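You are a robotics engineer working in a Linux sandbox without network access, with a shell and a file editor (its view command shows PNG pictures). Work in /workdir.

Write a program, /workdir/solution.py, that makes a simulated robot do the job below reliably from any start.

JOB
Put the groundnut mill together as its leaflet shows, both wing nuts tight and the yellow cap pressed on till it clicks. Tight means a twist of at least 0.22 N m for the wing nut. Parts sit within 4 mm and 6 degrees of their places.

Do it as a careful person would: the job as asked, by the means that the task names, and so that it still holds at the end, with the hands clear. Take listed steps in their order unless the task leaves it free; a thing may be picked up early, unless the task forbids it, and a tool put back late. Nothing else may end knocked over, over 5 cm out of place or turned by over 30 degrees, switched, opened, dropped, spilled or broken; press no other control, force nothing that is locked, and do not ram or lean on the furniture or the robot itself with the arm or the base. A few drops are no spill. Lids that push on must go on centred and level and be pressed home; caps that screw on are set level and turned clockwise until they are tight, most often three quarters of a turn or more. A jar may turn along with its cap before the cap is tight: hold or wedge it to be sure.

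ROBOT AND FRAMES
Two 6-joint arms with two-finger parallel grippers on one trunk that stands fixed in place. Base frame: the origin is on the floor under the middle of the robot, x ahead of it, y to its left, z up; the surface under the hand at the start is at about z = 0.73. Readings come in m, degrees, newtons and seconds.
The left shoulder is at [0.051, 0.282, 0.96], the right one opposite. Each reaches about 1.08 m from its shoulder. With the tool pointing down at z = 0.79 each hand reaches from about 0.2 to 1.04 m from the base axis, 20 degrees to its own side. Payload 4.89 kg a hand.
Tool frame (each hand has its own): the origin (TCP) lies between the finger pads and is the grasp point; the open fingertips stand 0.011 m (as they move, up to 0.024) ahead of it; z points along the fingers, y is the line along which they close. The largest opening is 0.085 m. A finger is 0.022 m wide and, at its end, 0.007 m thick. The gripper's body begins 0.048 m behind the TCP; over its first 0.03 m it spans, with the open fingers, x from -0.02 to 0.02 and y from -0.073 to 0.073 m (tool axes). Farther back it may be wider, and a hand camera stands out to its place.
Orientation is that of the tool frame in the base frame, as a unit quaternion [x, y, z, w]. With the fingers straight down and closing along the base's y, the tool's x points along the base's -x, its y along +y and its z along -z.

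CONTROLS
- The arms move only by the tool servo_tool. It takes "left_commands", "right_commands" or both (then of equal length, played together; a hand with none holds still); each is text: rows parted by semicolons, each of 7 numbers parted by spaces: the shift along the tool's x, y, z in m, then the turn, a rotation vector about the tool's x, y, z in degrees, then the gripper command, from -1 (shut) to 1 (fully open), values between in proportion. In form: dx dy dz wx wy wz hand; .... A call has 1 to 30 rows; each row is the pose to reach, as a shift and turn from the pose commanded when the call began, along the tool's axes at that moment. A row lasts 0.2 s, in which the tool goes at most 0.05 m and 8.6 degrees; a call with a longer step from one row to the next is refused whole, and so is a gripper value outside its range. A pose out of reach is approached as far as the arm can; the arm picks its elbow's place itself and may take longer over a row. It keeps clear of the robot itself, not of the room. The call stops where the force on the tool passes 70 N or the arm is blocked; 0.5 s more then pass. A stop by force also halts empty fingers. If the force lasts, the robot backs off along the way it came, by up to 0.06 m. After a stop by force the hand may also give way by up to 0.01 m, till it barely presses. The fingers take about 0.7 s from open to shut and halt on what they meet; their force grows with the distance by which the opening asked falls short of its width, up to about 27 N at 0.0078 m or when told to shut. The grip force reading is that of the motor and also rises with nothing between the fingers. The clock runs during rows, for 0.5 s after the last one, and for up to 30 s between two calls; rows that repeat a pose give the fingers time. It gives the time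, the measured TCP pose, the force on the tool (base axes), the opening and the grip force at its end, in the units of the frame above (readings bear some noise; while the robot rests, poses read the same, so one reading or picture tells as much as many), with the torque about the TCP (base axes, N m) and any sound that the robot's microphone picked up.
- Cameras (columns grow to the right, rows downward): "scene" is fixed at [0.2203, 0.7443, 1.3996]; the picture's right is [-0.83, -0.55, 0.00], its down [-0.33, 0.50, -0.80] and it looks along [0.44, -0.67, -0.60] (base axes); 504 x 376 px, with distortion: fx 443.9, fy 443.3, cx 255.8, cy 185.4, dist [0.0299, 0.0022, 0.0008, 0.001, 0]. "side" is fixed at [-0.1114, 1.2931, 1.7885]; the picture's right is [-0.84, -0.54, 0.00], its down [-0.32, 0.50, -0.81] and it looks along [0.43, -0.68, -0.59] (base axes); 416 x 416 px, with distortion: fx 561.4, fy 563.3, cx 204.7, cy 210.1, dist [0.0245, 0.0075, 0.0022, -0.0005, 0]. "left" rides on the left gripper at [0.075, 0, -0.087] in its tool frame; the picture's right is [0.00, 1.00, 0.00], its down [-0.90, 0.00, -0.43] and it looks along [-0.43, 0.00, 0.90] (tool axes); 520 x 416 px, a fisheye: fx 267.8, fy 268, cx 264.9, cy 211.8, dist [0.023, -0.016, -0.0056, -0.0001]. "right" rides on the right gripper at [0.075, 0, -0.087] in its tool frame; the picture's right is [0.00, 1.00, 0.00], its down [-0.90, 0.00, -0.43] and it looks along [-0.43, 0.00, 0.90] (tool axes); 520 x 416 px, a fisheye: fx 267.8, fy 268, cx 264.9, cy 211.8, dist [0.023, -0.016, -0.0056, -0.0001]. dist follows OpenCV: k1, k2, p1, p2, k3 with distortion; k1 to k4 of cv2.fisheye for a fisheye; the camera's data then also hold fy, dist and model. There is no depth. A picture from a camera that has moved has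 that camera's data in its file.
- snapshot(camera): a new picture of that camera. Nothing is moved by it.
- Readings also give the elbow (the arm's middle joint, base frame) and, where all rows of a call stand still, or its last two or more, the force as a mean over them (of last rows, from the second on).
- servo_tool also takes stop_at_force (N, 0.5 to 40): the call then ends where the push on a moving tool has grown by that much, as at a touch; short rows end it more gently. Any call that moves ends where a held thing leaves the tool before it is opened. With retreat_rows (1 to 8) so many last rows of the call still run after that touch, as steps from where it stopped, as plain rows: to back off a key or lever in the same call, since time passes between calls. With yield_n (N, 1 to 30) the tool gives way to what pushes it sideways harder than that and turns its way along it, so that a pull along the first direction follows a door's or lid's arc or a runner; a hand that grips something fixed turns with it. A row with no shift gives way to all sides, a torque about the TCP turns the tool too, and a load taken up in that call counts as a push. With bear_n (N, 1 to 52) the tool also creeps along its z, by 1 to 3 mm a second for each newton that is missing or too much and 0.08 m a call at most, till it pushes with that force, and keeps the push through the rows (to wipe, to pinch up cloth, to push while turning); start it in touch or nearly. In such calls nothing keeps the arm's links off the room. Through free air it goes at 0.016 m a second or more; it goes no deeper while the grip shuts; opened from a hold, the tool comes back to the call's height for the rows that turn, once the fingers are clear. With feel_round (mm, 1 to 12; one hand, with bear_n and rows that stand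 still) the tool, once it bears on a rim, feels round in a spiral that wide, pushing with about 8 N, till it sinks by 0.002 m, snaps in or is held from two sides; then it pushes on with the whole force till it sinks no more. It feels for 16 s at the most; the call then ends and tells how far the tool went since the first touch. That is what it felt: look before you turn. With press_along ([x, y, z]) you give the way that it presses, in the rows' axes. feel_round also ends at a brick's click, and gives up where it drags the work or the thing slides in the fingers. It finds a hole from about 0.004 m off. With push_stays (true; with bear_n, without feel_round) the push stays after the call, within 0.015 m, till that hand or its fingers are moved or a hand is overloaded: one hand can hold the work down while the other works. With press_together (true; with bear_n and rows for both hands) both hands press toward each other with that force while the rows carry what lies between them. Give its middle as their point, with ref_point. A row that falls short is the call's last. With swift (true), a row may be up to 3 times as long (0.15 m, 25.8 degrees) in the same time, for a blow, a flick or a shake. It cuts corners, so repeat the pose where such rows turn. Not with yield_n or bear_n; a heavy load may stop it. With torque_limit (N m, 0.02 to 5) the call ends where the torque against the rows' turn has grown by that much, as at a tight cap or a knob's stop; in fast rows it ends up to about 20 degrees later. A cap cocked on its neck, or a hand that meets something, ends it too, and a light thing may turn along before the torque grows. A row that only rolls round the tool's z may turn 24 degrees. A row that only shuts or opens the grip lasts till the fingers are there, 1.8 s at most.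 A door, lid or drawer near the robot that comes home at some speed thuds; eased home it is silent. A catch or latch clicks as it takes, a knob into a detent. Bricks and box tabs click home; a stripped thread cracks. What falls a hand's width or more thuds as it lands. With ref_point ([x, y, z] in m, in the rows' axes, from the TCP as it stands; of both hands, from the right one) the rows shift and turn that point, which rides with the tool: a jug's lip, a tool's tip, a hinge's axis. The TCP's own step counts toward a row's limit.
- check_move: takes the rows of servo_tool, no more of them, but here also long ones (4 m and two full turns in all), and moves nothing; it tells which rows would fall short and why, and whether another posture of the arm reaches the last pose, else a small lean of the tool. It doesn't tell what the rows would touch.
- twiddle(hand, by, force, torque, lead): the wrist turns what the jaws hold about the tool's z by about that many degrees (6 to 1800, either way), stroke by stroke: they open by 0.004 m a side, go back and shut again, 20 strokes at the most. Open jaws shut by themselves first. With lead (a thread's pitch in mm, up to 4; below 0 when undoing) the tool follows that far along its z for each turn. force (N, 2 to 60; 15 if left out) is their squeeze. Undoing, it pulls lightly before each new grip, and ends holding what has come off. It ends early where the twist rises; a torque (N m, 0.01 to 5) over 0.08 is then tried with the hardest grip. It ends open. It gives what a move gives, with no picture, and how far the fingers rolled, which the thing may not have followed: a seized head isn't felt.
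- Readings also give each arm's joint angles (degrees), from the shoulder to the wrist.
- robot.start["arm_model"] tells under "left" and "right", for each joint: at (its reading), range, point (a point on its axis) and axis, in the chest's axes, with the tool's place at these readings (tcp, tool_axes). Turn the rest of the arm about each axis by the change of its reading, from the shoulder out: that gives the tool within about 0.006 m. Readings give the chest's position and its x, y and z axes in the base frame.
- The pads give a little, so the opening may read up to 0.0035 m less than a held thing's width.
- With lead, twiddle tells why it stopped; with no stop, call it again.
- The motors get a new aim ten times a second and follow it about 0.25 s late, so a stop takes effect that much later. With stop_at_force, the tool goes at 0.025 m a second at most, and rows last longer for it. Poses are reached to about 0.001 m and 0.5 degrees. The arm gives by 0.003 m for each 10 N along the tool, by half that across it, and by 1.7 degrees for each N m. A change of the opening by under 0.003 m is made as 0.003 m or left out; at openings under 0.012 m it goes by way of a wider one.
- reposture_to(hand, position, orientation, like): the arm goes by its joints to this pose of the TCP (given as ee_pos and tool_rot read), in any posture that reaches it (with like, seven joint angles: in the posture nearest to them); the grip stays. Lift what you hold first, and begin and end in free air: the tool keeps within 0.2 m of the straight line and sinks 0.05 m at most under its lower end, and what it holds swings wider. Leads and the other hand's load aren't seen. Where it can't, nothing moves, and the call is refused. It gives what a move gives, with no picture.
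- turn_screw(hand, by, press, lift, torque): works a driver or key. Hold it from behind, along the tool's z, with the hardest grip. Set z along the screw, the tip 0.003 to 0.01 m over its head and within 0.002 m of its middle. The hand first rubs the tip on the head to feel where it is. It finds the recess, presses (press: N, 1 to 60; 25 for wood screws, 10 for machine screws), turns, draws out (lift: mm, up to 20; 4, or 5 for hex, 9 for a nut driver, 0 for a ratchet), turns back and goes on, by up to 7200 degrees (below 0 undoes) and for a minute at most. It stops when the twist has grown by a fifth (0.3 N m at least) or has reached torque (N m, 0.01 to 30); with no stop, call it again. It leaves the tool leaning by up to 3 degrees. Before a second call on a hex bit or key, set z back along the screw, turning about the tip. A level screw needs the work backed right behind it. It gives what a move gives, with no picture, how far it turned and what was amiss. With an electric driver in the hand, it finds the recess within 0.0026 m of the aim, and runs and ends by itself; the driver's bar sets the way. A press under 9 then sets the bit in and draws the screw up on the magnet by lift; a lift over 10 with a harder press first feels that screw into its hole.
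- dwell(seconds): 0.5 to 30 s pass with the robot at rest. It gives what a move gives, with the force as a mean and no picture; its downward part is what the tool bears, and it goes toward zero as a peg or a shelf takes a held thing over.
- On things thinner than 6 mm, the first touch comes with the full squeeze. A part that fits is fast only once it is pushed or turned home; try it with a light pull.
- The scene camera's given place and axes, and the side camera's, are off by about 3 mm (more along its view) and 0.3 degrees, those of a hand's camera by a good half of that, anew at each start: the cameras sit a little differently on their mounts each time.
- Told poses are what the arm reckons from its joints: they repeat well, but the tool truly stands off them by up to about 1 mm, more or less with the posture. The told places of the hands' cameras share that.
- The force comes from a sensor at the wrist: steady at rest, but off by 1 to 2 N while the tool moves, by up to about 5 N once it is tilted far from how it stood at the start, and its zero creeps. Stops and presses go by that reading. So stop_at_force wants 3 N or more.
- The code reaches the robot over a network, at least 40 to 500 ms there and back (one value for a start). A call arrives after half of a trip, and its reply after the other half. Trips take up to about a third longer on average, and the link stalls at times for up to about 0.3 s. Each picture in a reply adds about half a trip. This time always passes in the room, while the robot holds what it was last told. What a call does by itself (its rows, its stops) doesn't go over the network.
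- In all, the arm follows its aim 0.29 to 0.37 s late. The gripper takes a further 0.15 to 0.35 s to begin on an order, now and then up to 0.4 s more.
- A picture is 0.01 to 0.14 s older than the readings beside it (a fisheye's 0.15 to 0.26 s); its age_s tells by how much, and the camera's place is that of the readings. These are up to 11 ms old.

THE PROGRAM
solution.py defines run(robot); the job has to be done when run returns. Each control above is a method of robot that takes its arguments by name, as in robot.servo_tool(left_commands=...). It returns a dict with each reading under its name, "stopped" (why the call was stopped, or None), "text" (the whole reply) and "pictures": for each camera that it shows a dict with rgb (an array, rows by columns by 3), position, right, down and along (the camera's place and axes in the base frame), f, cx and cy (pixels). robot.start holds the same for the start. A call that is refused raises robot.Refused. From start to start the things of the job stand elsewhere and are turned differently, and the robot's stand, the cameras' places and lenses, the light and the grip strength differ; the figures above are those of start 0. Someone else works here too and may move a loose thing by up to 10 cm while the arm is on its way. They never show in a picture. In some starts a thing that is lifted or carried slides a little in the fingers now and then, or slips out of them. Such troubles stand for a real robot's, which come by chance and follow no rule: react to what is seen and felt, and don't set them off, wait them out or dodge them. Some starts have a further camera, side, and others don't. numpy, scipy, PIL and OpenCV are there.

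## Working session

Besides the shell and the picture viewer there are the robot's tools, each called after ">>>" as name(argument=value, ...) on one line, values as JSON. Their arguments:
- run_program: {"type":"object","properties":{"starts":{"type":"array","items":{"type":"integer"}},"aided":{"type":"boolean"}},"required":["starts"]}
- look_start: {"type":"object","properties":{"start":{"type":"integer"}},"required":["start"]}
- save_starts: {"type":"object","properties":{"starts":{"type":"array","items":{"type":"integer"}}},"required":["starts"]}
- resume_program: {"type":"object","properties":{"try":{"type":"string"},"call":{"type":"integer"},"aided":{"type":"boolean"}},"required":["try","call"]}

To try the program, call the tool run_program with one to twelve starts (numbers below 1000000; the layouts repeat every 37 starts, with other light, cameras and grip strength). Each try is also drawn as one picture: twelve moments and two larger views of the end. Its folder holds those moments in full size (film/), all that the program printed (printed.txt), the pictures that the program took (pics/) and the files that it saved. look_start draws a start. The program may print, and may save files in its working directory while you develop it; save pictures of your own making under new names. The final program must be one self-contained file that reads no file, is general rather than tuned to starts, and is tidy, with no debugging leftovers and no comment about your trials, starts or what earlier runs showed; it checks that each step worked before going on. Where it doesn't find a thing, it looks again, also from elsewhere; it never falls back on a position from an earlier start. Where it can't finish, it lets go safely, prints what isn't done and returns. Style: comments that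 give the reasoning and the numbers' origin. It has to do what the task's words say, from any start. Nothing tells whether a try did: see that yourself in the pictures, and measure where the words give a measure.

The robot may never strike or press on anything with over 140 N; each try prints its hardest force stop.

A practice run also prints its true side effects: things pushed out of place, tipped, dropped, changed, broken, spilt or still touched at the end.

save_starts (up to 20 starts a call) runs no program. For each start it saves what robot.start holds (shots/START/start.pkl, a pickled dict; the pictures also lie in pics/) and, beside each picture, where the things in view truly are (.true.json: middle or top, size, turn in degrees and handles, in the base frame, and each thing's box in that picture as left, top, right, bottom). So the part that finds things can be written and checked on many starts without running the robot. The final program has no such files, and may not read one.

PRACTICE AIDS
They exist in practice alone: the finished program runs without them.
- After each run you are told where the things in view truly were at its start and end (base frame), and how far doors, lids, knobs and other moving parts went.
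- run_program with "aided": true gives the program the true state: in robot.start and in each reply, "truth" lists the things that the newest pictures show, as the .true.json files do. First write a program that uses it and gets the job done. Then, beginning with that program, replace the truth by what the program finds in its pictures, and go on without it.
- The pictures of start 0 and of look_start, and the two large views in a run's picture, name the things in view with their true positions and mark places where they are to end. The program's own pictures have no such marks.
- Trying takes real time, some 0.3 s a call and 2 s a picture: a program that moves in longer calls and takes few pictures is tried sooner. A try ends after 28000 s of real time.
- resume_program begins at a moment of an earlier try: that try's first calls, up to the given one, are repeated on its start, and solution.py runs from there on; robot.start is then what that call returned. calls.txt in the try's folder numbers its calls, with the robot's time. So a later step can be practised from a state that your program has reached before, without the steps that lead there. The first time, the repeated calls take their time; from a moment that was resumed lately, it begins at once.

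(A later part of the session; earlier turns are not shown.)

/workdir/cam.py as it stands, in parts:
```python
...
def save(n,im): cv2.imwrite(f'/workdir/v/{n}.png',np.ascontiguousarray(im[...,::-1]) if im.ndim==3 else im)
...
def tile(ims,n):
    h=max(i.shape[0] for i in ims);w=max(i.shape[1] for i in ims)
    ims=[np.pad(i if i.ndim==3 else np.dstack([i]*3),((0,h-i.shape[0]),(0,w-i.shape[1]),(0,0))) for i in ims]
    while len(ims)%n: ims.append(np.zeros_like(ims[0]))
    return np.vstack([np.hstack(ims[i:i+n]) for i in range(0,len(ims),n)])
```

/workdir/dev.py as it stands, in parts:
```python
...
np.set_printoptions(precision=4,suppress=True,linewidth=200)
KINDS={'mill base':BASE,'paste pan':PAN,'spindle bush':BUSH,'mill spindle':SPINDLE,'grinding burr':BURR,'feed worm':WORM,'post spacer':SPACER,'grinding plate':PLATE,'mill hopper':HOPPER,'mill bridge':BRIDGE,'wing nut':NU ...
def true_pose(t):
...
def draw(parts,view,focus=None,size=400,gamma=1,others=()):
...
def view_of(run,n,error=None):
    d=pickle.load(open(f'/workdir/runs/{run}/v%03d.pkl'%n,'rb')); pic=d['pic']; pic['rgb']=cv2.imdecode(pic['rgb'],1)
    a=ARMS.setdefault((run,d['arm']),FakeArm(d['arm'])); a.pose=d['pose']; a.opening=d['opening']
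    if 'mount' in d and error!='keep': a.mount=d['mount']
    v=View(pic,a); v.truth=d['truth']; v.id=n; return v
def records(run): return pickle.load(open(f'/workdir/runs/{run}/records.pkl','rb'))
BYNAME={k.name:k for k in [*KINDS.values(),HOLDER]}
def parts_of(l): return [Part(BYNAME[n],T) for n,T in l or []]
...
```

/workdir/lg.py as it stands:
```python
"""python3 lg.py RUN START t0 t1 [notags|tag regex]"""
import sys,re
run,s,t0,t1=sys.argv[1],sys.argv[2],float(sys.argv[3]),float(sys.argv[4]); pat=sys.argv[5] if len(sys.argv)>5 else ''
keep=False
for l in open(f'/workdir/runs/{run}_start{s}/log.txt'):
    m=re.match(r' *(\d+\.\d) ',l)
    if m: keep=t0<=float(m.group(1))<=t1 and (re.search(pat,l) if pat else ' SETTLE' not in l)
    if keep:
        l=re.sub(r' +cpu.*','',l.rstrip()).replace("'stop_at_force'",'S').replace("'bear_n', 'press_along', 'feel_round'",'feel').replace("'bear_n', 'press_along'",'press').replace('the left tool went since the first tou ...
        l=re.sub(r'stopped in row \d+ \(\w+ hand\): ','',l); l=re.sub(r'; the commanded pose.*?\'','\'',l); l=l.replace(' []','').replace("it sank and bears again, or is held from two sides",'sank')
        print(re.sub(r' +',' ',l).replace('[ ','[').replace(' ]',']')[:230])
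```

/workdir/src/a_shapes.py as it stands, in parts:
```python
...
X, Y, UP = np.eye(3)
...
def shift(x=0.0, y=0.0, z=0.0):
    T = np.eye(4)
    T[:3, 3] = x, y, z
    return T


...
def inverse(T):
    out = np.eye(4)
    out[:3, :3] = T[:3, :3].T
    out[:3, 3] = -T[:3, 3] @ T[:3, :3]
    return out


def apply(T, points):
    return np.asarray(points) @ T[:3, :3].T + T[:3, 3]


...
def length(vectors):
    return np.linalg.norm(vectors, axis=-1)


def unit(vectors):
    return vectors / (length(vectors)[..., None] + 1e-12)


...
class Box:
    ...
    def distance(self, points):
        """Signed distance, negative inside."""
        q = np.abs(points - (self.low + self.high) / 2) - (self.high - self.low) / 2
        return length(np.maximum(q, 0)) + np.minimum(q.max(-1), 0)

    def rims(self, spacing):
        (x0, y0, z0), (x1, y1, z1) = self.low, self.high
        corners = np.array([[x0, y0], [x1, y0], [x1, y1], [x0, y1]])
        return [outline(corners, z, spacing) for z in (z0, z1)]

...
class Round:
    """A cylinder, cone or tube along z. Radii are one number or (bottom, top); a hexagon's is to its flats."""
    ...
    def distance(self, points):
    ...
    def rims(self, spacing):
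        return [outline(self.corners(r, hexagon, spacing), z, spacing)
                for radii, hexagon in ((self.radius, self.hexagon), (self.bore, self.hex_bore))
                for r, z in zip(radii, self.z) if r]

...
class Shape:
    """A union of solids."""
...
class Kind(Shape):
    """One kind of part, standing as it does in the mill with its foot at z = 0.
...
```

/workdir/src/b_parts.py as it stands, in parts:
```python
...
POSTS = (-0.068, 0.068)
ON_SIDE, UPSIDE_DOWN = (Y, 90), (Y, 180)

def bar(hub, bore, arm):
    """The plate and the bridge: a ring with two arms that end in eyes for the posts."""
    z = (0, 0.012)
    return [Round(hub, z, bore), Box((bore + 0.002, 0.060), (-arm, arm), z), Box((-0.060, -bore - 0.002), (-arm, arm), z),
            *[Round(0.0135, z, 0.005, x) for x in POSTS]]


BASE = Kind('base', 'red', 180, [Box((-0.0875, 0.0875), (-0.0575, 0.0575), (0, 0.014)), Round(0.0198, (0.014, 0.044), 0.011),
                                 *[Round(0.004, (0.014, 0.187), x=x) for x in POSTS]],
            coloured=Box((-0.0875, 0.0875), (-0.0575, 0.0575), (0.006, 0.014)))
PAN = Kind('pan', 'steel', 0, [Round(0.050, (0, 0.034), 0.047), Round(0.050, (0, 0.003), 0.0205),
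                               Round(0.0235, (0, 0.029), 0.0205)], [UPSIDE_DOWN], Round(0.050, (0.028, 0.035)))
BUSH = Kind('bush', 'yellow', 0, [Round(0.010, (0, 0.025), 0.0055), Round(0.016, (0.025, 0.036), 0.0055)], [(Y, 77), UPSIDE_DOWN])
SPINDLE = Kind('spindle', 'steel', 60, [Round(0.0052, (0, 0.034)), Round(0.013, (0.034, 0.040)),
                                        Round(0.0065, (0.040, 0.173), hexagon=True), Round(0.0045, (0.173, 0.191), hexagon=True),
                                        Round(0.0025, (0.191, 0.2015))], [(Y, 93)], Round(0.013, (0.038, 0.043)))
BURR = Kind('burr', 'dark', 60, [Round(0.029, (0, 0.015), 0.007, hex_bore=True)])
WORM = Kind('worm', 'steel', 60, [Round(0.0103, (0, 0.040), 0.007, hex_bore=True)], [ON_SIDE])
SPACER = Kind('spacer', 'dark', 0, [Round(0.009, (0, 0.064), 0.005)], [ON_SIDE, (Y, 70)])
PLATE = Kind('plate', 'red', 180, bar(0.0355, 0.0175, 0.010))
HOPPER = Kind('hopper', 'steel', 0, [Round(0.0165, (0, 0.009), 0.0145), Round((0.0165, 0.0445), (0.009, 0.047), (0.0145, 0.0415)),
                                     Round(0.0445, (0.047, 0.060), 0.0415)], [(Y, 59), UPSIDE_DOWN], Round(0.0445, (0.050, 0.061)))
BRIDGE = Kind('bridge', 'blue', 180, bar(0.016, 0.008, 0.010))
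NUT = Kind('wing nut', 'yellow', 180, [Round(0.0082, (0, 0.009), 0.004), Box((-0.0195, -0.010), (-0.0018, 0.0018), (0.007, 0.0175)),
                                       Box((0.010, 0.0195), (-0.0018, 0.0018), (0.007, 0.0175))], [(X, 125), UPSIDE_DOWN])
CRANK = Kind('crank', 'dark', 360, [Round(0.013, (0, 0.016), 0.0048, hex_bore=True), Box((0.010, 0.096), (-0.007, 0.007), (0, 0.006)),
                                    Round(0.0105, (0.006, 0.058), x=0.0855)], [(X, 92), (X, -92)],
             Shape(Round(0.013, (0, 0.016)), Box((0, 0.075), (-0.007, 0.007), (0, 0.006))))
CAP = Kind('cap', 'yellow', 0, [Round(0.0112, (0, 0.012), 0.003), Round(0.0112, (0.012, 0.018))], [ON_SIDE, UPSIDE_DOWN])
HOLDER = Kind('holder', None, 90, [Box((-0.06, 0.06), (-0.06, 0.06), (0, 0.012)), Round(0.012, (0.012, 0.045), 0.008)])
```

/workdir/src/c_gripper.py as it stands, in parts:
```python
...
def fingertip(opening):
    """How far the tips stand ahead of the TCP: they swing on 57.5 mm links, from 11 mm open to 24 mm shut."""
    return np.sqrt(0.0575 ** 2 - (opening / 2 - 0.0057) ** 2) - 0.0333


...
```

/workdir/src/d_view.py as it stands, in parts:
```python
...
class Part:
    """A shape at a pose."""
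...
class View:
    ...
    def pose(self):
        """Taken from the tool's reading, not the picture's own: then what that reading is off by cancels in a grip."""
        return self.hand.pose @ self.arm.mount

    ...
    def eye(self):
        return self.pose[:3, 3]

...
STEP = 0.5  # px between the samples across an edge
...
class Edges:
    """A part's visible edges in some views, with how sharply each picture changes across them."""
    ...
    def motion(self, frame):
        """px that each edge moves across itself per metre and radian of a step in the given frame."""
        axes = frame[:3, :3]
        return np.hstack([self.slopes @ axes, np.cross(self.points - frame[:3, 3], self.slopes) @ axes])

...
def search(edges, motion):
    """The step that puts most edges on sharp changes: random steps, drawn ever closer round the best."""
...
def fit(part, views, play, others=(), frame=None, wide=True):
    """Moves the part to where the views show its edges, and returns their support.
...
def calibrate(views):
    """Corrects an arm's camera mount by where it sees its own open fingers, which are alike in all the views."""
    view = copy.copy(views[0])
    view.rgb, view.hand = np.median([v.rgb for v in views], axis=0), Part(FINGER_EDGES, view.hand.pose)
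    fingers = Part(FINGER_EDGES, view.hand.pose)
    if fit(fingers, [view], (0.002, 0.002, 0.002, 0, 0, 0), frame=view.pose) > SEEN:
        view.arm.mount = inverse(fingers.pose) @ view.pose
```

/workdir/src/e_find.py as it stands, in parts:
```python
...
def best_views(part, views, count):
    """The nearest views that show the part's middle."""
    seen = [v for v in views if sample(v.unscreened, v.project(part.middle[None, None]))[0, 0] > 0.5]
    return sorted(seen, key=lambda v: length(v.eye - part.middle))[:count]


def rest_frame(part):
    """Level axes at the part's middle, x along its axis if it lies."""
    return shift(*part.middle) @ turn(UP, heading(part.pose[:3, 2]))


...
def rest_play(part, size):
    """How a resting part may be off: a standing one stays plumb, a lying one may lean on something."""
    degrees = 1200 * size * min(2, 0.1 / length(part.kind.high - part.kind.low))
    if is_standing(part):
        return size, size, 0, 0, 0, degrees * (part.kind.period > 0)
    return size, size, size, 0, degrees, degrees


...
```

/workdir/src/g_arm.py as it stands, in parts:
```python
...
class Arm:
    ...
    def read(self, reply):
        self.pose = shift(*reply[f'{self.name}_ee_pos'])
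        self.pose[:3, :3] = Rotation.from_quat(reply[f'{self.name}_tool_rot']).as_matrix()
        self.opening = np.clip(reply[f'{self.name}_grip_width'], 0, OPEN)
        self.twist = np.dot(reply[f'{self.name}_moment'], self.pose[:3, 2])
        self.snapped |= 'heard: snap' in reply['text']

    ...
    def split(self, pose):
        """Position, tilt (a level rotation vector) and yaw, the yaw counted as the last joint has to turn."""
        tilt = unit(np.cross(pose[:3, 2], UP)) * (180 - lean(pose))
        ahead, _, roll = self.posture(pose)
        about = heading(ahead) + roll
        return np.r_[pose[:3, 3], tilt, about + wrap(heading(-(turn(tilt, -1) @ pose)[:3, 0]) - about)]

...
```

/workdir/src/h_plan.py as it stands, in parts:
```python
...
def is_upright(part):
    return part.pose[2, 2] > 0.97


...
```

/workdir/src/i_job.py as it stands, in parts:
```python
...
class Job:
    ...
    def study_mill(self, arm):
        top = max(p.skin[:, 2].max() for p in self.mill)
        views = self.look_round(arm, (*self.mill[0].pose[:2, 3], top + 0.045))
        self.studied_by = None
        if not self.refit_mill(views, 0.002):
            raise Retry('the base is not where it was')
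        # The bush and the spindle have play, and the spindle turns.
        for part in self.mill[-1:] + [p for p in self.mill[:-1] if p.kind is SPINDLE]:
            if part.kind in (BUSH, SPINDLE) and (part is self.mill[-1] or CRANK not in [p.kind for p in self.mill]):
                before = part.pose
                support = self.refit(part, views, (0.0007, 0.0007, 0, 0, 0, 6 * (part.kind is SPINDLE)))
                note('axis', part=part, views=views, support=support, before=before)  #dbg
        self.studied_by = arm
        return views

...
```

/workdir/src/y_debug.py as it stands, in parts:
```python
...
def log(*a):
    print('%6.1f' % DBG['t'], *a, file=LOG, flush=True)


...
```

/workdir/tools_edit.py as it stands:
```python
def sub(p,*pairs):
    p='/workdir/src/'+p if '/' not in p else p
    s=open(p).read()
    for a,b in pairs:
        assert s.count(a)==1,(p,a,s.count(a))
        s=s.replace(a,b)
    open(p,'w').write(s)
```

```bash
cd /workdir && for s in 0 4 3 6 25 36; do echo S$s; python3 lg.py 025 $s 0 9999 '(LOAD|GRIPPED) (bridge|plate)' | cut -c1-190 | tail -4; done; cat > t_m.py <<'E'
exec(open('/workdir/dev.py').read())
ims=[]
for run,n in (('025_start0',87),('025_start0',88)):
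    r=[r for r in records(run) if n in r['views'] and r['tag']=='seated'][0]; v=view_of(run,n)
    ims.append(draw([Part(BRIDGE,r['before'])],v,size=500,gamma=0.8))
save('a',tile(ims,2))
E
python3 t_m.py
```

```text
S0
 478.2 GRIPPED plate [0.6365 0.1506 0.736] sup 0.37 moved [-0.1 0.2 -0.3] rot [-0.3 -0.1 0.2] ERR [-0.5 0.6 0.] yaw 0.0 tilt 0/0.0 [61]
 486.5 LOAD plate [0.7557 0.147 0.9673] sup 0.38 moved [0.1 -0. -0.2] rot [-0.2 -0.2 0.1] ERR [-0.3 1. 0.3] yaw -0.9 tilt 0/0.3 why 0.38/0.41 [62]
 753.7 GRIPPED bridge [0.5389 0.0768 0.736] sup 0.34 moved [0.3 -0.1 -1.4] rot [-0.1 0.7 -0.3] ERR [-0.1 -0.2 0.] yaw -0.5 tilt 0/0.0 [85]
 762.0 LOAD bridge [0.7552 0.1478 0.9656] sup 0.40 moved [-0.4 0.6 1.] rot [1.2 -0.9 -1.1] ERR [-0.8 -0.2 -1.4] yaw 0.1 tilt 0/1.2 why 0.34/0.40 [86]
S4
 464.3 GRIPPED plate [0.685 0.175 0.736] sup 0.49 moved [0.1 0.1 0.3] rot [0. 1.3 0.1] ERR [0. 0. -0.] yaw 0.1 tilt 0/0.0 [62]
 472.5 LOAD plate [0.7983 0.1684 0.9661] sup 0.46 moved [0.3 0. 0.] rot [-0. -0.6 -0.2] ERR [0.3 0.4 0.1] yaw 0.3 tilt 0/0.6 why 0.46/0.46 [63]
 794.9 GRIPPED bridge [0.6 0.1744 0.736] sup 0.34 moved [0.3 0. -0.7] rot [-0.1 0.6 -0.4] ERR [-0. -0.6 -0.] yaw -0.3 tilt 0/0.0 [110]
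 803.0 LOAD bridge [0.7979 0.1689 0.9647] sup 0.37 moved [-0.7 0.8 1.7] rot [1.6 -1.8 -0.8] ERR [-1.1 -0.1 -1.3] yaw 0.4 tilt 0/2.4 why 0.28/0.37 [111]
S3
 474.7 GRIPPED plate [0.6203 0.2443 0.736] sup 0.42 moved [-0.3 -0.1 0.7] rot [0.3 1.3 0.] ERR [-0.7 -0.7 0.] yaw 0.3 tilt 0/0.0 [61]
 483.2 LOAD plate [0.7682 0.1858 0.9659] sup 0.48 moved [-0.2 -0. 0.3] rot [-0.1 -0.4 -0.2] ERR [0.2 -0.2 -1.1] yaw -0.1 tilt 0/0.4 why 0.48/0.48 [62]
 805.2 GRIPPED bridge [0.5493 0.175 0.736] sup 0.31 moved [0.6 0. -1.7] rot [-0.1 1.1 -0.1] ERR [-0.7 -0. 0.] yaw -0.3 tilt 0/0.0 [106]
 813.9 LOAD bridge [0.7673 0.1845 0.9678] sup 0.41 moved [0.4 0.9 -1.] rot [1.2 -5. -0.8] ERR [-0.7 -0.5 0.8] yaw 0.0 tilt 0/5.5 why 0.33/0.41 [107]
S6
 659.5 GRIPPED plate [0.6802 -0.0225 0.736] sup 0.42 moved [-0.3 0.2 0.8] rot [-0.1 0.6 0.2] ERR [0.2 0.5 -0.] yaw -0.1 tilt 0/0.0 [90]
 668.0 LOAD plate [0.8299 0.0221 0.9669] sup 0.46 moved [-0.2 -0. 0.5] rot [-0.2 0.1 0.2] ERR [-0.1 0.1 -0.1] yaw -0.5 tilt 0/0.4 why 0.46/0.48 [91]
 899.4 GRIPPED bridge [0.6008 0.0244 0.736] sup 0.32 moved [0.7 0.1 -1.6] rot [-0. 0.8 -0.2] ERR [-0.2 -0.6 0.] yaw -1.0 tilt 0/0.0 [114]
 907.5 LOAD bridge [0.8292 0.0223 0.9666] sup 0.38 moved [-0. 1. 0.2] rot [3.3 -3.5 -1.3] ERR [-0.8 -0.7 -0.4] yaw 0.0 tilt 0/5.2 why 0.29/0.38 [115]
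S25
 642.4 GRIPPED plate [0.6823 0.0789 0.736] sup 0.54 moved [0. -0.1 0.5] rot [-0. 1.4 0.1] [71]
 651.8 LOAD plate [0.8171 0.0647 0.9665] sup 0.51 moved [0.1 -0.1 0.2] rot [-0.1 -0.8 0.1] why 0.51/0.51 [72]
 930.8 GRIPPED bridge [0.5964 0.0852 0.736] sup 0.39 moved [0.5 0.1 -1.1] rot [-0.1 0.7 -0.3] ERR [0.4 0.2 -0.] yaw -0.7 tilt 0/0.0 [95]
 940.2 LOAD bridge [0.8164 0.0651 0.9658] sup 0.46 moved [-0.5 0.6 1.] rot [2. -0.8 -1.] ERR [-0.6 0.1 -1.2] yaw 0.3 tilt 0/1.8 why 0.40/0.46 [96]
S36
 680.0 GRIPPED plate [0.6379 0.0358 0.736] sup 0.39 moved [0. 0.3 -0.3] rot [-0.2 0.5 -0.4] ERR [-0.1 -0.2 0.] yaw 0.0 tilt 0/0.0 [69]
 690.7 LOAD plate [0.7698 0.0645 0.9664] sup 0.38 moved [0.1 0.1 0.3] rot [0.1 -0.3 -0.] ERR [-0.2 -0.5 -0.6] yaw -0.4 tilt 0/0.5 why 0.38/0.41 [70]
1235.0 GRIPPED bridge [0.5482 0.0741 0.736] sup 0.35 moved [0.2 -0. -1.7] rot [0.1 2.5 0.1] ERR [0.2 -0.9 0.] yaw -0.0 tilt 0/0.0 [141]
1245.0 LOAD bridge [0.7689 0.0651 0.9663] sup 0.35 moved [0.1 -0. 0.] rot [-0. 0.1 0.] ERR [-0.1 -0.9 0.3] yaw -0.5 tilt 0/0.3 why 0.35/0.38 [142]
```

View /workdir/v/a.png

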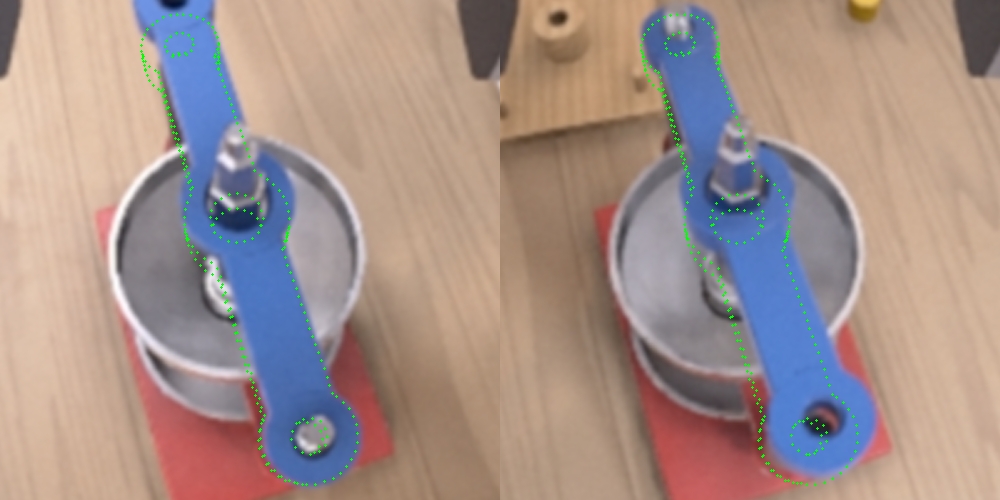

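```bash
cd /workdir && cat > bundle.py <<'E'
exec(open('/workdir/dev.py').read())
import scipy.sparse as sp, scipy.sparse.linalg as spl, collections
RUNS=sys.argv[1].split(',') 
inst=[]
for run in RUNS:
    R=records(run); cache={}
    def V(n):
        if n not in cache: cache[n]=view_of(run,n,'keep'); cache[n].rgb=cache[n].rgb.astype(np.float16)
        return cache[n]
    f=[r for r in R if r['tag']=='found'][0]; sv=[r for r in R if r['tag']=='survey'][0]['views']
    SV=[view_of(run,n,'keep') for n in sv]
    for name in ('left','right'): calibrate([v for v in SV if v.arm.name==name])
    allp=parts_of(f['mill']+f['loose']); del SV
    last=None; used=collections.Counter()
    for r in R:
        if r['tag']=='retry' and 'not where' not in r['extra']['why'] and 'no way' not in r['extra']['why']: break
        if r['tag']=='hover': last=r
        if r['tag']=='gripped' and used[r['part'][0]]<4:
            used[r['part'][0]]+=1
            p=Part(BYNAME[r['part'][0]],last['part'][1])
            if not is_upright(p): continue
            ids=last['views']+(r['views'] if p.kind not in (HOPPER,SPINDLE) else [])
            old=[o for o in allp if o.kind is p.kind and length(o.middle-p.middle)<0.004]
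            if old: ids+=[v.id for v in best_views(p,[V(n) for n in sv[::2] if V(n).arm is V(ids[0]).arm],3)]
            inst.append((run,p,ids,[o for o in parts_of(r['mill']+r['loose']) if length(o.middle-p.middle)<0.15],False))
        if r['tag']=='seated' and r['support']>0.3 and r['part'][0] not in ('wing nut','cap','crank') and not(run.endswith('t15') and len(r['mill'])>3):
            mill=parts_of(r['mill']); p=Part(BYNAME[r['part'][0]],r['part'][1].copy()); p.pose[2,3]=r['before'][2,3]
            inst.append((run,p,r['views'],mill[:-1],False))
            if len(mill) in (2,3,7,12): inst.append((run,mill[0],r['views'],mill[1:],False))
    cache.clear()
print(len(inst))
def features(kind):
    P=[];K=[]
    for i,s in enumerate(kind.solids):
        names=['lo','hi','blo','bhi'] if isinstance(s,Round) else ['lo','hi']
        if isinstance(s,Round): names=[n for n,r in zip(names,[*s.radius,*s.bore]) if r]
        j=i
        if kind in (PLATE,BRIDGE): j={2:1,4:3}.get(i,i)
        if kind is BASE: j=min(i,2)
        if kind is NUT: j=min(i,1)
        for n,(p,d) in zip(names,s.rims(kind.spacing)):
            for a,b in zip(p,d):
                side='' if isinstance(s,Round) else 'y' if abs(b[0])>0.5 else 'x' if kind is not NUT else 'xo' if abs(a[0])>0.015 else 'xi'
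                P.append(a); K.append(((kind.name,j,n+side),np.cross(b,UP)))
    return cKDTree(P),K
F={k:features(k) for k in KINDS.values()}
idx={}; sig=[]
def col(key,s):
    if key not in idx: idx[key]=len(idx); sig.append(s)
    return idx[key]
data=[]
for ii,(run,p,ids,oth,_) in enumerate(inst):
    for n in ids:
        v=view_of(run,n,'keep'); e=Edges(p,[v],oth,reach=5.0)
        if len(e.points)<10: continue
        loc=apply(inverse(p.pose),e.points); tree,K=F[p.kind]; d,k=tree.query(loc); sl=e.slopes@p.pose[:3,:3]
        N=len(loc); C=np.zeros((N,15),int); A=np.zeros((N,15))
        m=e.motion(p.pose); A[:,:3]=m[:,[0,1,5]]; C[:,:3]=[col(('i',ii,a),s) for a,s in enumerate((0.002,0.002,0.02))]
        arm=(run,v.arm.name); mm=-e.motion(v.hand.pose)
        A[:,3:6]=mm[:,3:]; C[:,3:6]=[col((arm,'rot',a),np.radians(0.17)) for a in range(3)]
        A[:,6:9]=mm[:,:3]; C[:,6:9]=[col(('finger',a),0.0005) for a in range(3)]
        A[:,9]=-e.slopes[:,2]; C[:,9]=col((arm,'z'),0.0003)
        A[:,10:12]=-e.slopes[:,:2]; C[:,10:12]=[col(('v',run,n,a),0.0002) for a in range(2)]
        for q in range(N):
            if d[q]<1e-6:
                key,out=K[k[q]]; A[q,12]=sl[q]@out; C[q,12]=col(key+('r',),0.0007); A[q,13]=sl[q,2]; C[q,13]=col(key+('z',),0.0007)
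            else:
                j=int(np.argmin([abs(s.distance(loc[q][None])[0]) if isinstance(s,Round) else 9 for s in p.kind.solids])); s=p.kind.solids[j]
                if p.kind in (PLATE,BRIDGE): j={4:3}.get(j,j)
                if p.kind is BASE: j=min(j,2)
                A[q,12]=sl[q,:2]@unit(loc[q,:2]-s.centre); C[q,12]=col((p.kind.name,j,'flank','r'),0.0007)
        data.append((A,C,e.profiles.astype(np.float32))); OFF=e.offsets
A,C,P=map(np.concatenate,zip(*data)); sig=np.array(sig)
M=sp.csr_matrix(((A*sig[C]).ravel(),(np.repeat(np.arange(len(A)),15),C.ravel())),shape=(len(A),len(sig))); x=np.zeros(len(sig))
b,a,c=P[:,:-2],P[:,1:-1],P[:,2:]; W=a**2/(a**2+64)*((a>b)&(a>=c)); O=OFF[1:-1]+STEP*(c-b)/np.maximum(4*a-2*b-2*c,1e-6)*(W>0)
for it,tol in enumerate((2,2,1.5,1.2,1,0.8,0.7,0.6,0.6,0.6)):
    pred=M@x; k=np.argmax(W*np.exp(-(O-pred[:,None])**2/4),1); o=O[np.arange(len(k)),k]; w0=W[np.arange(len(k)),k]; w=w0/(1+((o-pred)/tol)**2)**2*0.5
    x=spl.spsolve((M.T@sp.diags(w)@M+sp.eye(len(sig))).tocsc(),M.T@(w*o))
X_=x*sig; cnt=np.bincount(C[:,12],minlength=len(sig)); sup=np.bincount(C[:,12],w0*np.exp(-(o-M@x)**2/2),minlength=len(sig))/np.maximum(cnt,1)
print('finger',[round(X_[idx[('finger',a)]]*1e3,2) for a in range(3)])
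rot=np.degrees([[X_[idx[(k[0],'rot',a)]] for a in range(3)] for k in idx if k[1:]==('rot',0)]); print('rot mean',rot.mean(0),'std',rot.std(0),'z',np.mean([X_[i] for k,i in idx.items() if k[1:]==('z',)])*1e3)
for kind in KINDS.values():
    print(kind.name+':',' | '.join('%d%s r%+.1f%s s%.2f'%(k[1],k[2],X_[i]*1e3,' z%+.1f'%(1e3*X_[idx[k[:3]+('z',)]]) if k[2]!='flank' else '',sup[i]) for k,i in sorted(((k,i) for k,i in idx.items() if k[0]==kind.name and k[3]=='r' and cnt[i]>60))))
pickle.dump({k[0]:[X_[idx[(k[0],'rot',a)]] for a in range(3)] for k in idx if k[1:]==('rot',0)},open('rot.pkl','wb'))
E
time python3 bundle.py 024_start39,025_start0,025_start1,025_start3,025_start4,025_start6,025_start15,025_start25,025_start36 2>&1 | tail -20
```

```text
Traceback (most recent call last):
  File "/workdir/bundle.py", line 16, in <module>
    if r['tag']=='retry' and 'not where' not in r['extra']['why'] and 'no way' not in r['extra']['why']: break
                                                ~^^^^^^^^^
KeyError: 'extra'
real	0m1.503s
user	0m1.483s
sys	0m0.182s
```

```bash
cd /workdir && time python3 bundle.py 025_start0,025_start1,025_start3,025_start4,025_start6,025_start15,025_start25,025_start36 2>&1 | tail -20
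```

```text
179
finger [np.float64(-0.11), np.float64(0.08), np.float64(-0.09)]
rot mean [-0.0808 -0.095  -0.0124] std [0.1198 0.094  0.0849] z 0.11458739528531514
base: 0hix r-0.5 z-1.7 s0.51 | 0hiy r-0.5 z-1.3 s0.50 | 0lox r-0.1 z+0.0 s0.58 | 0loy r-0.1 z+0.0 s0.52 | 1hi r+0.5 z-0.8 s0.45 | 2flank r-0.8 s0.60 | 2hi r-0.1 z-0.6 s0.44
pan: 0bhi r-0.4 z+0.3 s0.74 | 0flank r-0.2 s0.55 | 0hi r+0.0 z-0.2 s0.80 | 0lo r-0.6 z-0.5 s0.29 | 1blo r+0.9 z+0.7 s0.35 | 1lo r-1.5 z-1.3 s0.31 | 2bhi r+0.3 z-2.5 s0.83 | 2blo r+0.9 z+0.7 s0.41 | 2flank r-0.1 s0.43 | 2hi r+0.0 z-2.2 s0.57
bush: 0blo r+0.6 z+0.1 s0.38 | 0flank r+0.1 s0.37 | 0lo r+0.1 z+0.4 s0.53 | 1bhi r+0.8 z-1.7 s0.76 | 1flank r-0.4 s0.51 | 1hi r-0.1 z-0.5 s0.59 | 1lo r-1.0 z+0.7 s0.41
spindle: 1flank r-0.3 s0.47 | 1hi r+0.0 z-0.0 s0.53 | 1lo r-0.8 z+0.7 s0.49 | 2flank r-0.0 s0.35 | 2hi r+0.3 z+0.0 s0.61 | 3flank r+0.2 s0.38 | 3hi r+0.1 z+0.1 s0.62 | 4flank r+0.3 s0.49 | 4hi r+0.5 z-0.9 s0.60
burr: 0bhi r-0.3 z+0.0 s0.68 | 0blo r-0.1 z+0.1 s0.33 | 0flank r+0.1 s0.47 | 0hi r-0.0 z-0.5 s0.52 | 0lo r-0.1 z+0.5 s0.63
worm: 0bhi r-0.3 z-0.1 s0.85 | 0blo r+0.1 z-0.0 s0.64 | 0flank r+0.6 s0.42 | 0hi r+0.2 z-0.6 s0.56 | 0lo r+0.6 z+1.2 s0.53
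spacer: 0bhi r-0.7 z-0.5 s0.55 | 0blo r+0.2 z+0.0 s0.23 | 0flank r-0.4 s0.70 | 0hi r-0.1 z-0.1 s0.55 | 0lo r-0.4 z+0.3 s0.67
plate: 0bhi r+0.4 z-0.9 s0.67 | 0blo r+0.5 z+0.9 s0.49 | 0flank r+0.1 s0.59 | 0hi r+0.3 z-0.3 s0.58 | 0lo r+0.3 z+0.8 s0.61 | 1hiy r-0.1 z-0.5 s0.63 | 1loy r-0.3 z+1.1 s0.56 | 3bhi r-0.5 z-0.8 s0.72 | 3blo r+0.4 z-0.1 s0.44 | 3flank r-0.7 s0.55 | 3hi r-0.6 z-0.3 s0.55 | 3lo r-0.7 z+0.7 s0.54
hopper: 0blo r+0.3 z+0.4 s0.67 | 0flank r-1.3 s0.59 | 0lo r-2.0 z+0.1 s0.61 | 1flank r-0.1 s0.16 | 2bhi r-0.3 z-0.0 s0.83 | 2flank r-0.5 s0.75 | 2hi r-0.3 z-0.3 s0.79
bridge: 0bhi r+0.2 z-0.9 s0.74 | 0blo r+0.8 z+0.4 s0.42 | 0flank r-0.2 s0.62 | 0hi r-0.1 z-0.2 s0.67 | 0lo r-0.3 z+0.0 s0.61 | 1hiy r-1.1 z-0.4 s0.73 | 1loy r-1.2 z-0.0 s0.64 | 3bhi r-0.7 z-0.6 s0.79 | 3blo r-0.4 z+0.1 s0.56 | 3flank r-0.7 s0.73 | 3hi r-0.6 z-0.3 s0.75 | 3lo r-0.8 z+0.2 s0.74
wing nut: 0bhi r+0.1 z+1.6 s0.77 | 0blo r-0.2 z-0.2 s0.33 | 0flank r+0.2 s0.37 | 0hi r+0.3 z+0.5 s0.42 | 0lo r+0.3 z+0.1 s0.46 | 1hixi r-0.2 z+0.6 s0.21 | 1hixo r-0.1 z-0.4 s0.40 | 1hiy r+0.2 z-0.3 s0.40 | 1loxi r+0.5 z-0.2 s0.26 | 1loxo r-0.3 z+0.2 s0.46 | 1loy r+0.0 z-0.1 s0.39
crank: 0bhi r-0.2 z+0.8 s0.71 | 0flank r+0.1 s0.38 | 0hi r+0.0 z+0.3 s0.52 | 0lo r+0.1 z+0.0 s0.64 | 1hiy r+0.6 z+0.3 s0.58 | 1loy r+0.6 z-0.1 s0.65 | 2flank r+0.6 s0.61 | 2hi r-0.9 z+0.4 s0.23
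cap: 0flank r-0.2 s0.47 | 0lo r-0.4 z+0.3 s0.55 | 1flank r-0.3 s0.60 | 1hi r-0.3 z-0.9 s0.64
real	0m13.160s
user	0m12.736s
sys	0m0.548s
```

```bash
cd /workdir && python3 - <<'E'
s=open('src/b_parts.py').read()
i=s.index('def bar(')
s=s[:i]+'''def bar(hub, bore, arm):
    """The plate and the bridge: a ring with two arms that end in eyes for the posts."""
    z = (0.0002, 0.0116)
    return [Round(hub, z, bore), Box((bore + 0.002, 0.060), (-arm, arm), z), Box((-0.060, -bore - 0.002), (-arm, arm), z),
            *[Round(0.0128, z, 0.0044, x) for x in POSTS]]


BASE = Kind('base', 'red', 180, [Box((-0.0873, 0.0873), (-0.0573, 0.0573), (0, 0.0128)), Round(0.0202, (0.0128, 0.0434), 0.011),
                                 *[Round(0.0035, (0.0128, 0.1866), x=x) for x in POSTS]],
            coloured=Box((-0.0875, 0.0875), (-0.0575, 0.0575), (0.006, 0.014)))
PAN = Kind('pan', 'steel', 0, [Round((0.0494, 0.050), (0, 0.034), 0.0466), Round(0.048, (0, 0.003), 0.021),
                               Round(0.0235, (0, 0.0267), 0.0209)], [UPSIDE_DOWN], Round(0.050, (0.028, 0.035)))
BUSH = Kind('bush', 'yellow', 0, [Round(0.010, (0, 0.0343), 0.0063), Round((0.0153, 0.0159), (0.0255, 0.0355), 0.008)],
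            [(Y, 77), UPSIDE_DOWN])
SPINDLE = Kind('spindle', 'steel', 60, [Round(0.0058, (0, 0.034)), Round(0.0128, (0.0345, 0.040)),
                                        Round(0.0066, (0.040, 0.173), hexagon=True), Round(0.0046, (0.173, 0.191), hexagon=True),
                                        Round(0.0029, (0.191, 0.2008))], [(Y, 93)], Round(0.013, (0.038, 0.043)))
BURR = Kind('burr', 'dark', 60, [Round(0.029, (0.0003, 0.0147), 0.0067, hex_bore=True)])
WORM = Kind('worm', 'steel', 60, [Round((0.011, 0.0105), (0.0005, 0.0397), 0.0067, hex_bore=True)], [ON_SIDE])
SPACER = Kind('spacer', 'dark', 0, [Round(0.0087, (0, 0.0638), 0.0044)], [ON_SIDE, (Y, 70)])
PLATE = Kind('plate', 'red', 180, bar(0.0357, 0.018, 0.0098))
HOPPER = Kind('hopper', 'steel', 0, [Round(0.015, (0, 0.009), 0.013), Round((0.015, 0.044), (0.009, 0.047), (0.013, 0.0412)),
                                     Round(0.0441, (0.047, 0.0598), 0.0412)], [(Y, 59), UPSIDE_DOWN], Round(0.0445, (0.050, 0.061)))
BRIDGE = Kind('bridge', 'blue', 180, bar(0.0158, 0.0083, 0.0089))
NUT = Kind('wing nut', 'yellow', 180, [Round(0.0085, (0, 0.0098), 0.004), Box((-0.0194, -0.010), (-0.0019, 0.0019), (0.007, 0.0173)),
                                       Box((0.010, 0.0194), (-0.0019, 0.0019), (0.007, 0.0173))], [(X, 125), UPSIDE_DOWN])
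CRANK = Kind('crank', 'dark', 360, [Round(0.013, (0, 0.0164), 0.0046, hex_bore=True), Box((0.010, 0.096), (-0.0076, 0.0076), (0, 0.0063)),
                                    Round(0.011, (0.0063, 0.058), x=0.0855)], [(X, 92), (X, -92)],
             Shape(Round(0.013, (0, 0.016)), Box((0, 0.075), (-0.007, 0.007), (0, 0.006))))
CAP = Kind('cap', 'yellow', 0, [Round(0.0109, (0, 0.012), 0.003), Round(0.0109, (0.012, 0.0172))], [ON_SIDE, UPSIDE_DOWN])
HOLDER = Kind('holder', None, 90, [Box((-0.06, 0.06), (-0.06, 0.06), (0, 0.012)), Round(0.012, (0.012, 0.045), 0.008)])
'''
open('src/b_parts.py','w').write(s)
E
python3 bundle.py 025_start0,025_start1,025_start3,025_start4,025_start6,025_start15,025_start25,025_start36 2>&1 | tail -15 | sed -e 's/ s0\.[0-9]*//g' | cut -c1-330
python3 - <<'E'
import glob,re,numpy as np
seq=[]
for f in glob.glob('/workdir/runs/025_*/log.txt'):
    cur=[]
    for l in open(f):
        if ' SETTLE' in l: cur.append(np.array(re.search(r'miss \[(.*?)\]',l).group(1).split(),float))
        elif '   . ' not in l or 'stop_at' in l:
            if cur: seq.append(cur); cur=[]
print(len(seq),np.bincount([len(c) for c in seq]))
for k in range(3): print(k,np.percentile([np.hypot(*c[k][:2])*1e3 for c in seq if len(c)>k],[50,75,90,99]).round(2))
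print('last',np.percentile([np.hypot(*c[-1][:2])*1e3 for c in seq],[50,75,90,99]).round(2))
E
```

```text
finger [np.float64(-0.12), np.float64(0.09), np.float64(0.11)]
rot mean [-0.0787 -0.0924 -0.0171] std [0.1208 0.0935 0.0826] z 0.04741942707500225
base: 0hix r-0.3 z-0.9 | 0hiy r-0.2 z-0.9 | 0lox r+0.1 z+0.0 | 0loy r+0.1 z+0.0 | 1hi r+0.1 z-0.9 | 2flank r-0.4 | 2hi r+0.2 z-0.4
pan: 0bhi r+0.0 z-0.1 | 0flank r-0.1 | 0hi r+0.0 z-0.5 | 0lo r-0.9 z-0.9 | 1blo r+0.3 z+0.6 | 2bhi r-0.1 z-0.6 | 2blo r+0.4 z+0.6 | 2flank r-0.1 | 2hi r+0.3 z-0.7
bush: 0bhi r+0.0 z-0.4 | 0blo r-0.1 z+0.1 | 0flank r+0.2 | 0lo r+0.2 z+0.3 | 1bhi r-0.7 z+0.6 | 1flank r-0.3 | 1hi r+0.0 z-0.4 | 1lo r-0.7 z+0.8
spindle: 1flank r-0.1 | 1hi r+0.2 z-0.2 | 1lo r-0.5 z+0.8 | 2flank r-0.2 | 2hi r+0.2 z-0.1 | 3flank r+0.1 | 3hi r+0.1 z-0.1 | 4flank r-0.1 | 4hi r+0.1 z-0.5
burr: 0bhi r-0.0 z+0.1 | 0blo r+0.1 z+0.1 | 0flank r+0.1 | 0hi r-0.1 z-0.4 | 0lo r-0.0 z+0.1
worm: 0bhi r-0.0 z+0.0 | 0blo r+0.3 z-0.0 | 0flank r+1.0 | 0hi r+0.0 z-0.5 | 0lo r+0.3 z+1.3
spacer: 0bhi r-0.1 z-0.5 | 0flank r-0.1 | 0hi r+0.2 z-0.1 | 0lo r-0.1 z+0.1
plate: 0bhi r-0.1 z-0.7 | 0blo r+0.0 z+0.6 | 0flank r-0.1 | 0hi r+0.1 z-0.2 | 0lo r+0.1 z+0.5 | 1hiy r+0.1 z-0.4 | 1loy r-0.1 z+0.8 | 3bhi r+0.1 z-0.7 | 3blo r+0.8 z-0.0 | 3flank r-0.1 | 3hi r+0.0 z-0.1 | 3lo r+0.0 z+0.4
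hopper: 0blo r+1.6 z+0.4 | 0flank r-0.4 | 0lo r-0.7 z+0.3 | 1flank r+0.2 | 2bhi r-0.0 z+0.0 | 2flank r-0.1 | 2hi r+0.1 z-0.3
bridge: 0bhi r-0.1 z-0.9 | 0blo r+0.4 z+0.1 | 0flank r+0.0 | 0hi r+0.1 z-0.1 | 0lo r-0.1 z-0.1 | 1hiy r+0.0 z-0.3 | 1loy r-0.1 z-0.1 | 3bhi r-0.2 z-0.6 | 3blo r+0.1 z+0.1 | 3flank r-0.0 | 3hi r+0.0 z-0.2 | 3lo r-0.1 z-0.0
wing nut: 0bhi r+0.1 z+0.9 | 0blo r-0.1 z-0.1 | 0flank r-0.1 | 0hi r-0.0 z-0.1 | 0lo r-0.0 z+0.2 | 1hixi r-0.1 z+0.5 | 1hixo r-0.1 z-0.2 | 1hiy r+0.1 z-0.2 | 1loxi r+0.8 z-0.3 | 1loxo r-0.3 z+0.2 | 1loy r-0.1 z-0.1
crank: 0bhi r-0.0 z+0.6 | 0flank r+0.1 | 0hi r-0.0 z-0.0 | 0lo r+0.1 z+0.0 | 1hiy r+0.0 z+0.0 | 1loy r+0.1 z+0.0 | 2flank r+0.2 | 2hi r-0.9 z+0.4 | 2lo r+0.1 z+0.0
cap: 0flank r+0.1 | 0lo r-0.1 z+0.2 | 1hi r+0.0 z-0.5
972 [  0 413 226 333]
0 [0.42 0.63 0.81 1.12]
1 [0.45 0.63 0.78 1.02]
2 [0.45 0.63 0.8  1.09]
last [0.3  0.41 0.6  1.  ]
```

```bash
cd /workdir && python3 - <<'E'
import glob,re,numpy as np
seq=[]
for f in glob.glob('/workdir/runs/025_*/log.txt'):
    cur=[];last=None
    for l in open(f):
        if '   . ' in l: last=l
        if ' SETTLE' in l: cur.append(np.r_[np.array(re.search(r'miss \[(.*?)\]',l).group(1).split(),float)*1e3,float(re.search(r'roll (\S+)',last).group(1)),float(re.search(r'tilt (\S+)',last).group(1))])
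        elif '   . ' not in l or 'stop_at' in l:
            if cur: seq.append(np.array(cur)); cur=[]
for a,b in ((0,1),(1,2)):
    S=np.array([[c[a],c[b]] for c in seq if len(c)>b])
    print('std',S[:,0].std(0)[:3],S[:,1].std(0)[:3],'corr',[round(np.corrcoef(S[:,0,k],S[:,1,k])[0,1],2) for k in range(3)],'droll',np.percentile(abs(S[:,0,3]-S[:,1,3]),[50,90]),'dtilt',np.percentile(abs(S[:,0,4]-S[:,1,4]),[50,90]))
print('first mean',np.mean([c[0] for c in seq],0)[:3])
for c in [c for c in seq if len(c)==3][40:48]: print(c.round(1).tolist())
E
grep -n "commanded" runs/024_start39/log.txt | head -2 | cut -c1-400; head -c 700 runs/025_start3/calls.txt
```

```text
std [0.45580883 0.4886118  0.41744039] [0.37237484 0.37535185 0.38412616] corr [np.float64(-0.52), np.float64(-0.57), np.float64(-0.09)] droll [0.1 0.1] dtilt [0. 0.]
std [0.45741286 0.45784757 0.39173849] [0.39905741 0.35981816 0.32079663] corr [np.float64(-0.58), np.float64(-0.58), np.float64(-0.24)] droll [0.1 0.1] dtilt [0. 0.]
first mean [ 0.01131687 -0.03549383 -0.02098765]
[[-0.4, -0.4, -0.2, 132.4, 0.3], [-0.4, 0.3, 0.0, 132.4, 0.3], [0.6, -0.3, 0.2, 132.4, 0.3]]
[[-0.5, 0.5, -0.3, 132.9, 0.3], [1.0, 0.1, -0.2, 132.9, 0.3], [-0.3, -0.3, 0.2, 132.8, 0.3]]
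[[0.2, -1.1, -0.2, 132.2, 0.5], [-0.5, -0.0, -0.3, 132.3, 0.5], [0.1, 0.4, 0.1, 132.3, 0.5]]
[[0.5, 0.0, -0.1, 133.0, 0.3], [-0.6, 0.6, -0.1, 133.1, 0.3], [0.6, -0.6, 0.0, 133.0, 0.3]]
[[-0.3, -0.6, -0.3, 107.7, 3.6], [0.7, 0.2, -0.2, 107.7, 3.6], [-0.5, -0.3, 0.4, 107.7, 3.6]]
[[-0.5, 0.3, -0.3, -58.4, 0.1], [0.6, 0.2, 0.6, -58.4, 0.3], [-0.2, -0.1, 0.0, -58.5, 0.1]]
[[-0.2, 0.4, 0.3, -90.2, 3.2], [0.6, 0.2, 0.3, -90.2, 3.2], [-0.3, -0.4, -0.3, -90.2, 3.2]]
[[0.1, 0.6, -0.4, -63.2, 0.2], [-0.0, -0.5, -0.2, -63.3, 0.2], [0.1, 0.1, 0.3, -63.2, 0.2]]
202: 380.2    . 182 l 3 [0.6967 0.1736 0.9641] roll 36.4 tilt 4.6 w 0.0248 F [-0.8, -0.6, -0.6] tw 0.05 ['bear_n', 'press_along', 'feel_round'] ['the left tool went since the first touch: [0.0002, 0.0041, -0.0082]', 'stopped in row 3 (left hand): it sank and bears again, or is held from two sides; the commanded pose is now the measured one']
207: 396.1    . 186 l 3 [0.6988 0.1718 0.9041] roll 7.9 tilt 6.2 w 0.0248 F [-0.7, -0.5, 0.3] tw 0.00 ['bear_n', 'press_along', 'feel_round'] ['the left tool went since the first touch: [0.0012, -0.0029, -0.06]', 'stopped in row 3 (left hand): it sank and bears again, or is held from two sides; the commanded pose is now the measured one']
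1 1.5 s servo_tool
2 5.9 s servo_tool
3 8.3 s servo_tool
4 9.6 s servo_tool
5 9.8 s snapshot
6 11.2 s servo_tool
7 11.3 s snapshot
8 13.8 s servo_tool
9 13.9 s snapshot
10 15.5 s servo_tool
11 15.6 s snapshot
12 19.2 s servo_tool
13 19.4 s snapshot
14 20.8 s servo_tool
15 20.9 s snapshot
16 24.6 s servo_tool
17 24.7 s snapshot
18 26.3 s servo_tool
19 26.4 s snapshot
20 30.1 s servo_tool
21 30.2 s snapshot
22 31.8 s servo_tool
23 32.0 s snapshot
24 35.6 s servo_tool
25 35.7 s snapshot
26 37.1 s servo_tool
27 37.3 s snapshot
28 39.0 s servo_tool
29 43.6 s servo_tool
30 48.5 s servo_tool
31 50.1 s servo_tool
32 50.2 s snapshot
33 51.6 s servo_tool
34 51.8 s snapshot
35 54.2 s servo_tool
36 54.3
```

```bash
cd /workdir && python3 - <<'E'
from tools_edit import sub
sub('b_parts.py',("(-0.0573, 0.0573), (0, 0.0128)), Round(0.0202, (0.0128, 0.0434), 0.011)","(-0.0573, 0.0573), (0, 0.0122)), Round(0.0203, (0.0122, 0.043), 0.011)"),("(0.0128, 0.1866)","(0.0122, 0.1864)"),
("(0, 0.034), 0.0466)","(0, 0.0337), 0.0466)"),("(0, 0.0267), 0.0209","(0, 0.0262), 0.0209"),("(0.0255, 0.0355), 0.008)","(0.026, 0.0354), 0.0076)"),
("Round((0.011, 0.0105), (0.0005, 0.0397)","Round((0.0115, 0.0105), (0.001, 0.0395)"),("z = (0.0002, 0.0116)","z = (0.0003, 0.0114)"),
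("Round(0.015, (0, 0.009), 0.013), Round((0.015, 0.044), (0.009, 0.047), (0.013, 0.0412))","Round(0.0152, (0, 0.009), 0.014), Round((0.0152, 0.044), (0.009, 0.047), (0.014, 0.0412))"))
E
cat > t_l.py <<'E'
exec(open('/workdir/dev.py').read())
import collections
out=collections.defaultdict(list)
for run in sys.argv[1].split(','):
    R=records(run); hov=gr=None
    for r in R:
        if r['tag']=='hover': hov=r
        if r['tag']=='gripped': gr=r
        if r['tag']=='load' and gr:
            kind=BYNAME[r['part'][0]]; v=view_of(run,hov['views'][0]); p=Part(kind,hov['part'][1])
            if not is_upright(p): continue
            fit(p,[v],rest_play(p,0.001),[o for o in parts_of(hov['mill']+hov['loose']) if 0.005<length(o.middle-p.middle)<0.2],rest_frame(p))
            g=view_of(run,gr['views'][0]); L=inverse(g.hand.pose)@p.pose; L0=inverse(g.hand.pose)@gr['part'][1]; L[1,3]=L0[1,3]
            if kind is SPINDLE: L[:3,:3]=L0[:3,:3]
            v=view_of(run,r['views'][0]); fr=v.hand.pose@shift(z=fingertip(v.arm.opening)-0.005); row=[]
            for wide in (False,True):
                q=Part(kind,v.hand.pose@L); play=np.array((0.001,0.0003,0.001,1.5 if kind is HOPPER else 0.1,1.0,0.4*(kind.period>60)))*(1+wide)
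                s=fit(q,[v],play,parts_of(r['mill']),fr,wide); D=inverse(v.hand.pose)@q.pose
                row+=[*(D-L)[:3,3]*1e3,*Rotation.from_matrix(D[:3,:3]@L[:3,:3].T).as_rotvec(degrees=True),s]
            out[kind.name].append(row); gr=None
np.set_printoptions(precision=1)
for k,v in out.items():
    v=np.array(v); m=np.median(v,0); sd=v.std(0); print('%-8s'%k,len(v),'narrow',m[:6],sd[:6],'%.2f'%v[:,6].min(),'wide',m[7:13],sd[7:13],'gain %.2f'%(v[:,13]-v[:,6]).max())
E
python3 t_l.py 025_start0,025_start1,025_start3,025_start4,025_start6,025_start25,025_start36
```

```text
bush     7 narrow [ 0.6 -0.1 -0.7 -0.   0.   0. ] [0.2 0.1 0.3 0.  0.1 0. ] 0.43 wide [ 0.6 -0.1 -0.9 -0.   0.1  0. ] [0.4 0.1 1.  0.1 0.9 0. ] gain 0.00
pan      7 narrow [ 0.   0.  -0.2  0.   0.1 -0. ] [0.3 0.1 0.3 0.  0.3 0. ] 0.45 wide [-0.1  0.  -0.2  0.  -0.2  0. ] [0.4 0.1 0.4 0.  0.3 0. ] gain 0.01
spindle  7 narrow [-0.3  0.   0.4 -0.   0.2 -0. ] [0.5 0.5 0.3 0.1 0.3 0. ] 0.33 wide [-0.3  0.1  1.7  0.   0.7  0. ] [0.4 0.5 0.5 0.1 0.3 0. ] gain 0.02
burr     7 narrow [-0.3 -0.   0.4  0.   0.2 -0. ] [0.1 0.  0.7 0.  0.4 0. ] 0.45 wide [-0.6 -0.   0.4  0.  -0.8 -0. ] [0.3 0.1 0.7 0.  1.2 0. ] gain 0.01
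worm     7 narrow [-0.6 -0.   0.5 -0.  -0.2  0. ] [0.3 0.1 0.6 0.  0.6 0. ] 0.41 wide [-2.6 -0.1  3.7  0.   0.1  0. ] [1.1 0.2 0.7 0.1 0.9 0. ] gain 0.07
spacer   24 narrow [-0.1 -0.1 -0.5  0.  -0.2 -0. ] [0.3 0.2 0.5 0.1 0.2 0. ] 0.45 wide [ 0.  -0.1 -1.  -0.  -0.5 -0. ] [0.6 0.3 1.3 0.2 0.6 0. ] gain 0.06
plate    7 narrow [-0.2 -0.  -0.3  0.   0.1  0.2] [0.3 0.1 0.3 0.  0.2 0.1] 0.49 wide [-0.1 -0.  -0.4  0.   0.1  0.2] [0.3 0.2 0.3 0.1 0.3 0.1] gain 0.00
hopper   6 narrow [ 0.2  0.3 -1.1 -0.5 -0.  -0. ] [0.5 1.2 0.5 1.8 0.5 0. ] 0.26 wide [-0.   0.8 -1.2 -1.5  0.2 -0. ] [1.  2.3 1.1 3.9 1.  0. ] gain 0.14
bridge   6 narrow [-0.1 -0.  -0.1  0.   0.1  0. ] [0.2 0.1 0.2 0.  0.1 0. ] 0.54 wide [-0.1 -0.  -0.1 -0.   0.1  0. ] [0.2 0.1 0.2 0.  0.1 0. ] gain 0.00
wing nut 11 narrow [-0.5 -0.   0.2 -0.  -0.3 -0. ] [0.2 0.1 0.3 0.  0.3 0.2] 0.34 wide [-0.5 -0.   0.   0.   1.9 -0.3] [0.6 0.1 1.1 0.  1.1 0.7] gain 0.06
crank    3 narrow [-0.3 -0.1 -0.1 -0.  -0.3  0. ] [0.3 0.  0.2 0.  0.3 0.1] 0.48 wide [-0.3 -0.2 -0.4 -0.  -0.7  0. ] [0.3 0.  0.3 0.  0.5 0.1] gain 0.00
cap      3 narrow [-0.6 -0.1  0.8  0.  -0.4  0. ] [0.  0.1 0.1 0.  0.  0. ] 0.49 wide [-0.9 -0.1  1.   0.  -0.5  0. ] [0.1 0.1 0.2 0.  0.  0. ] gain 0.00
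```

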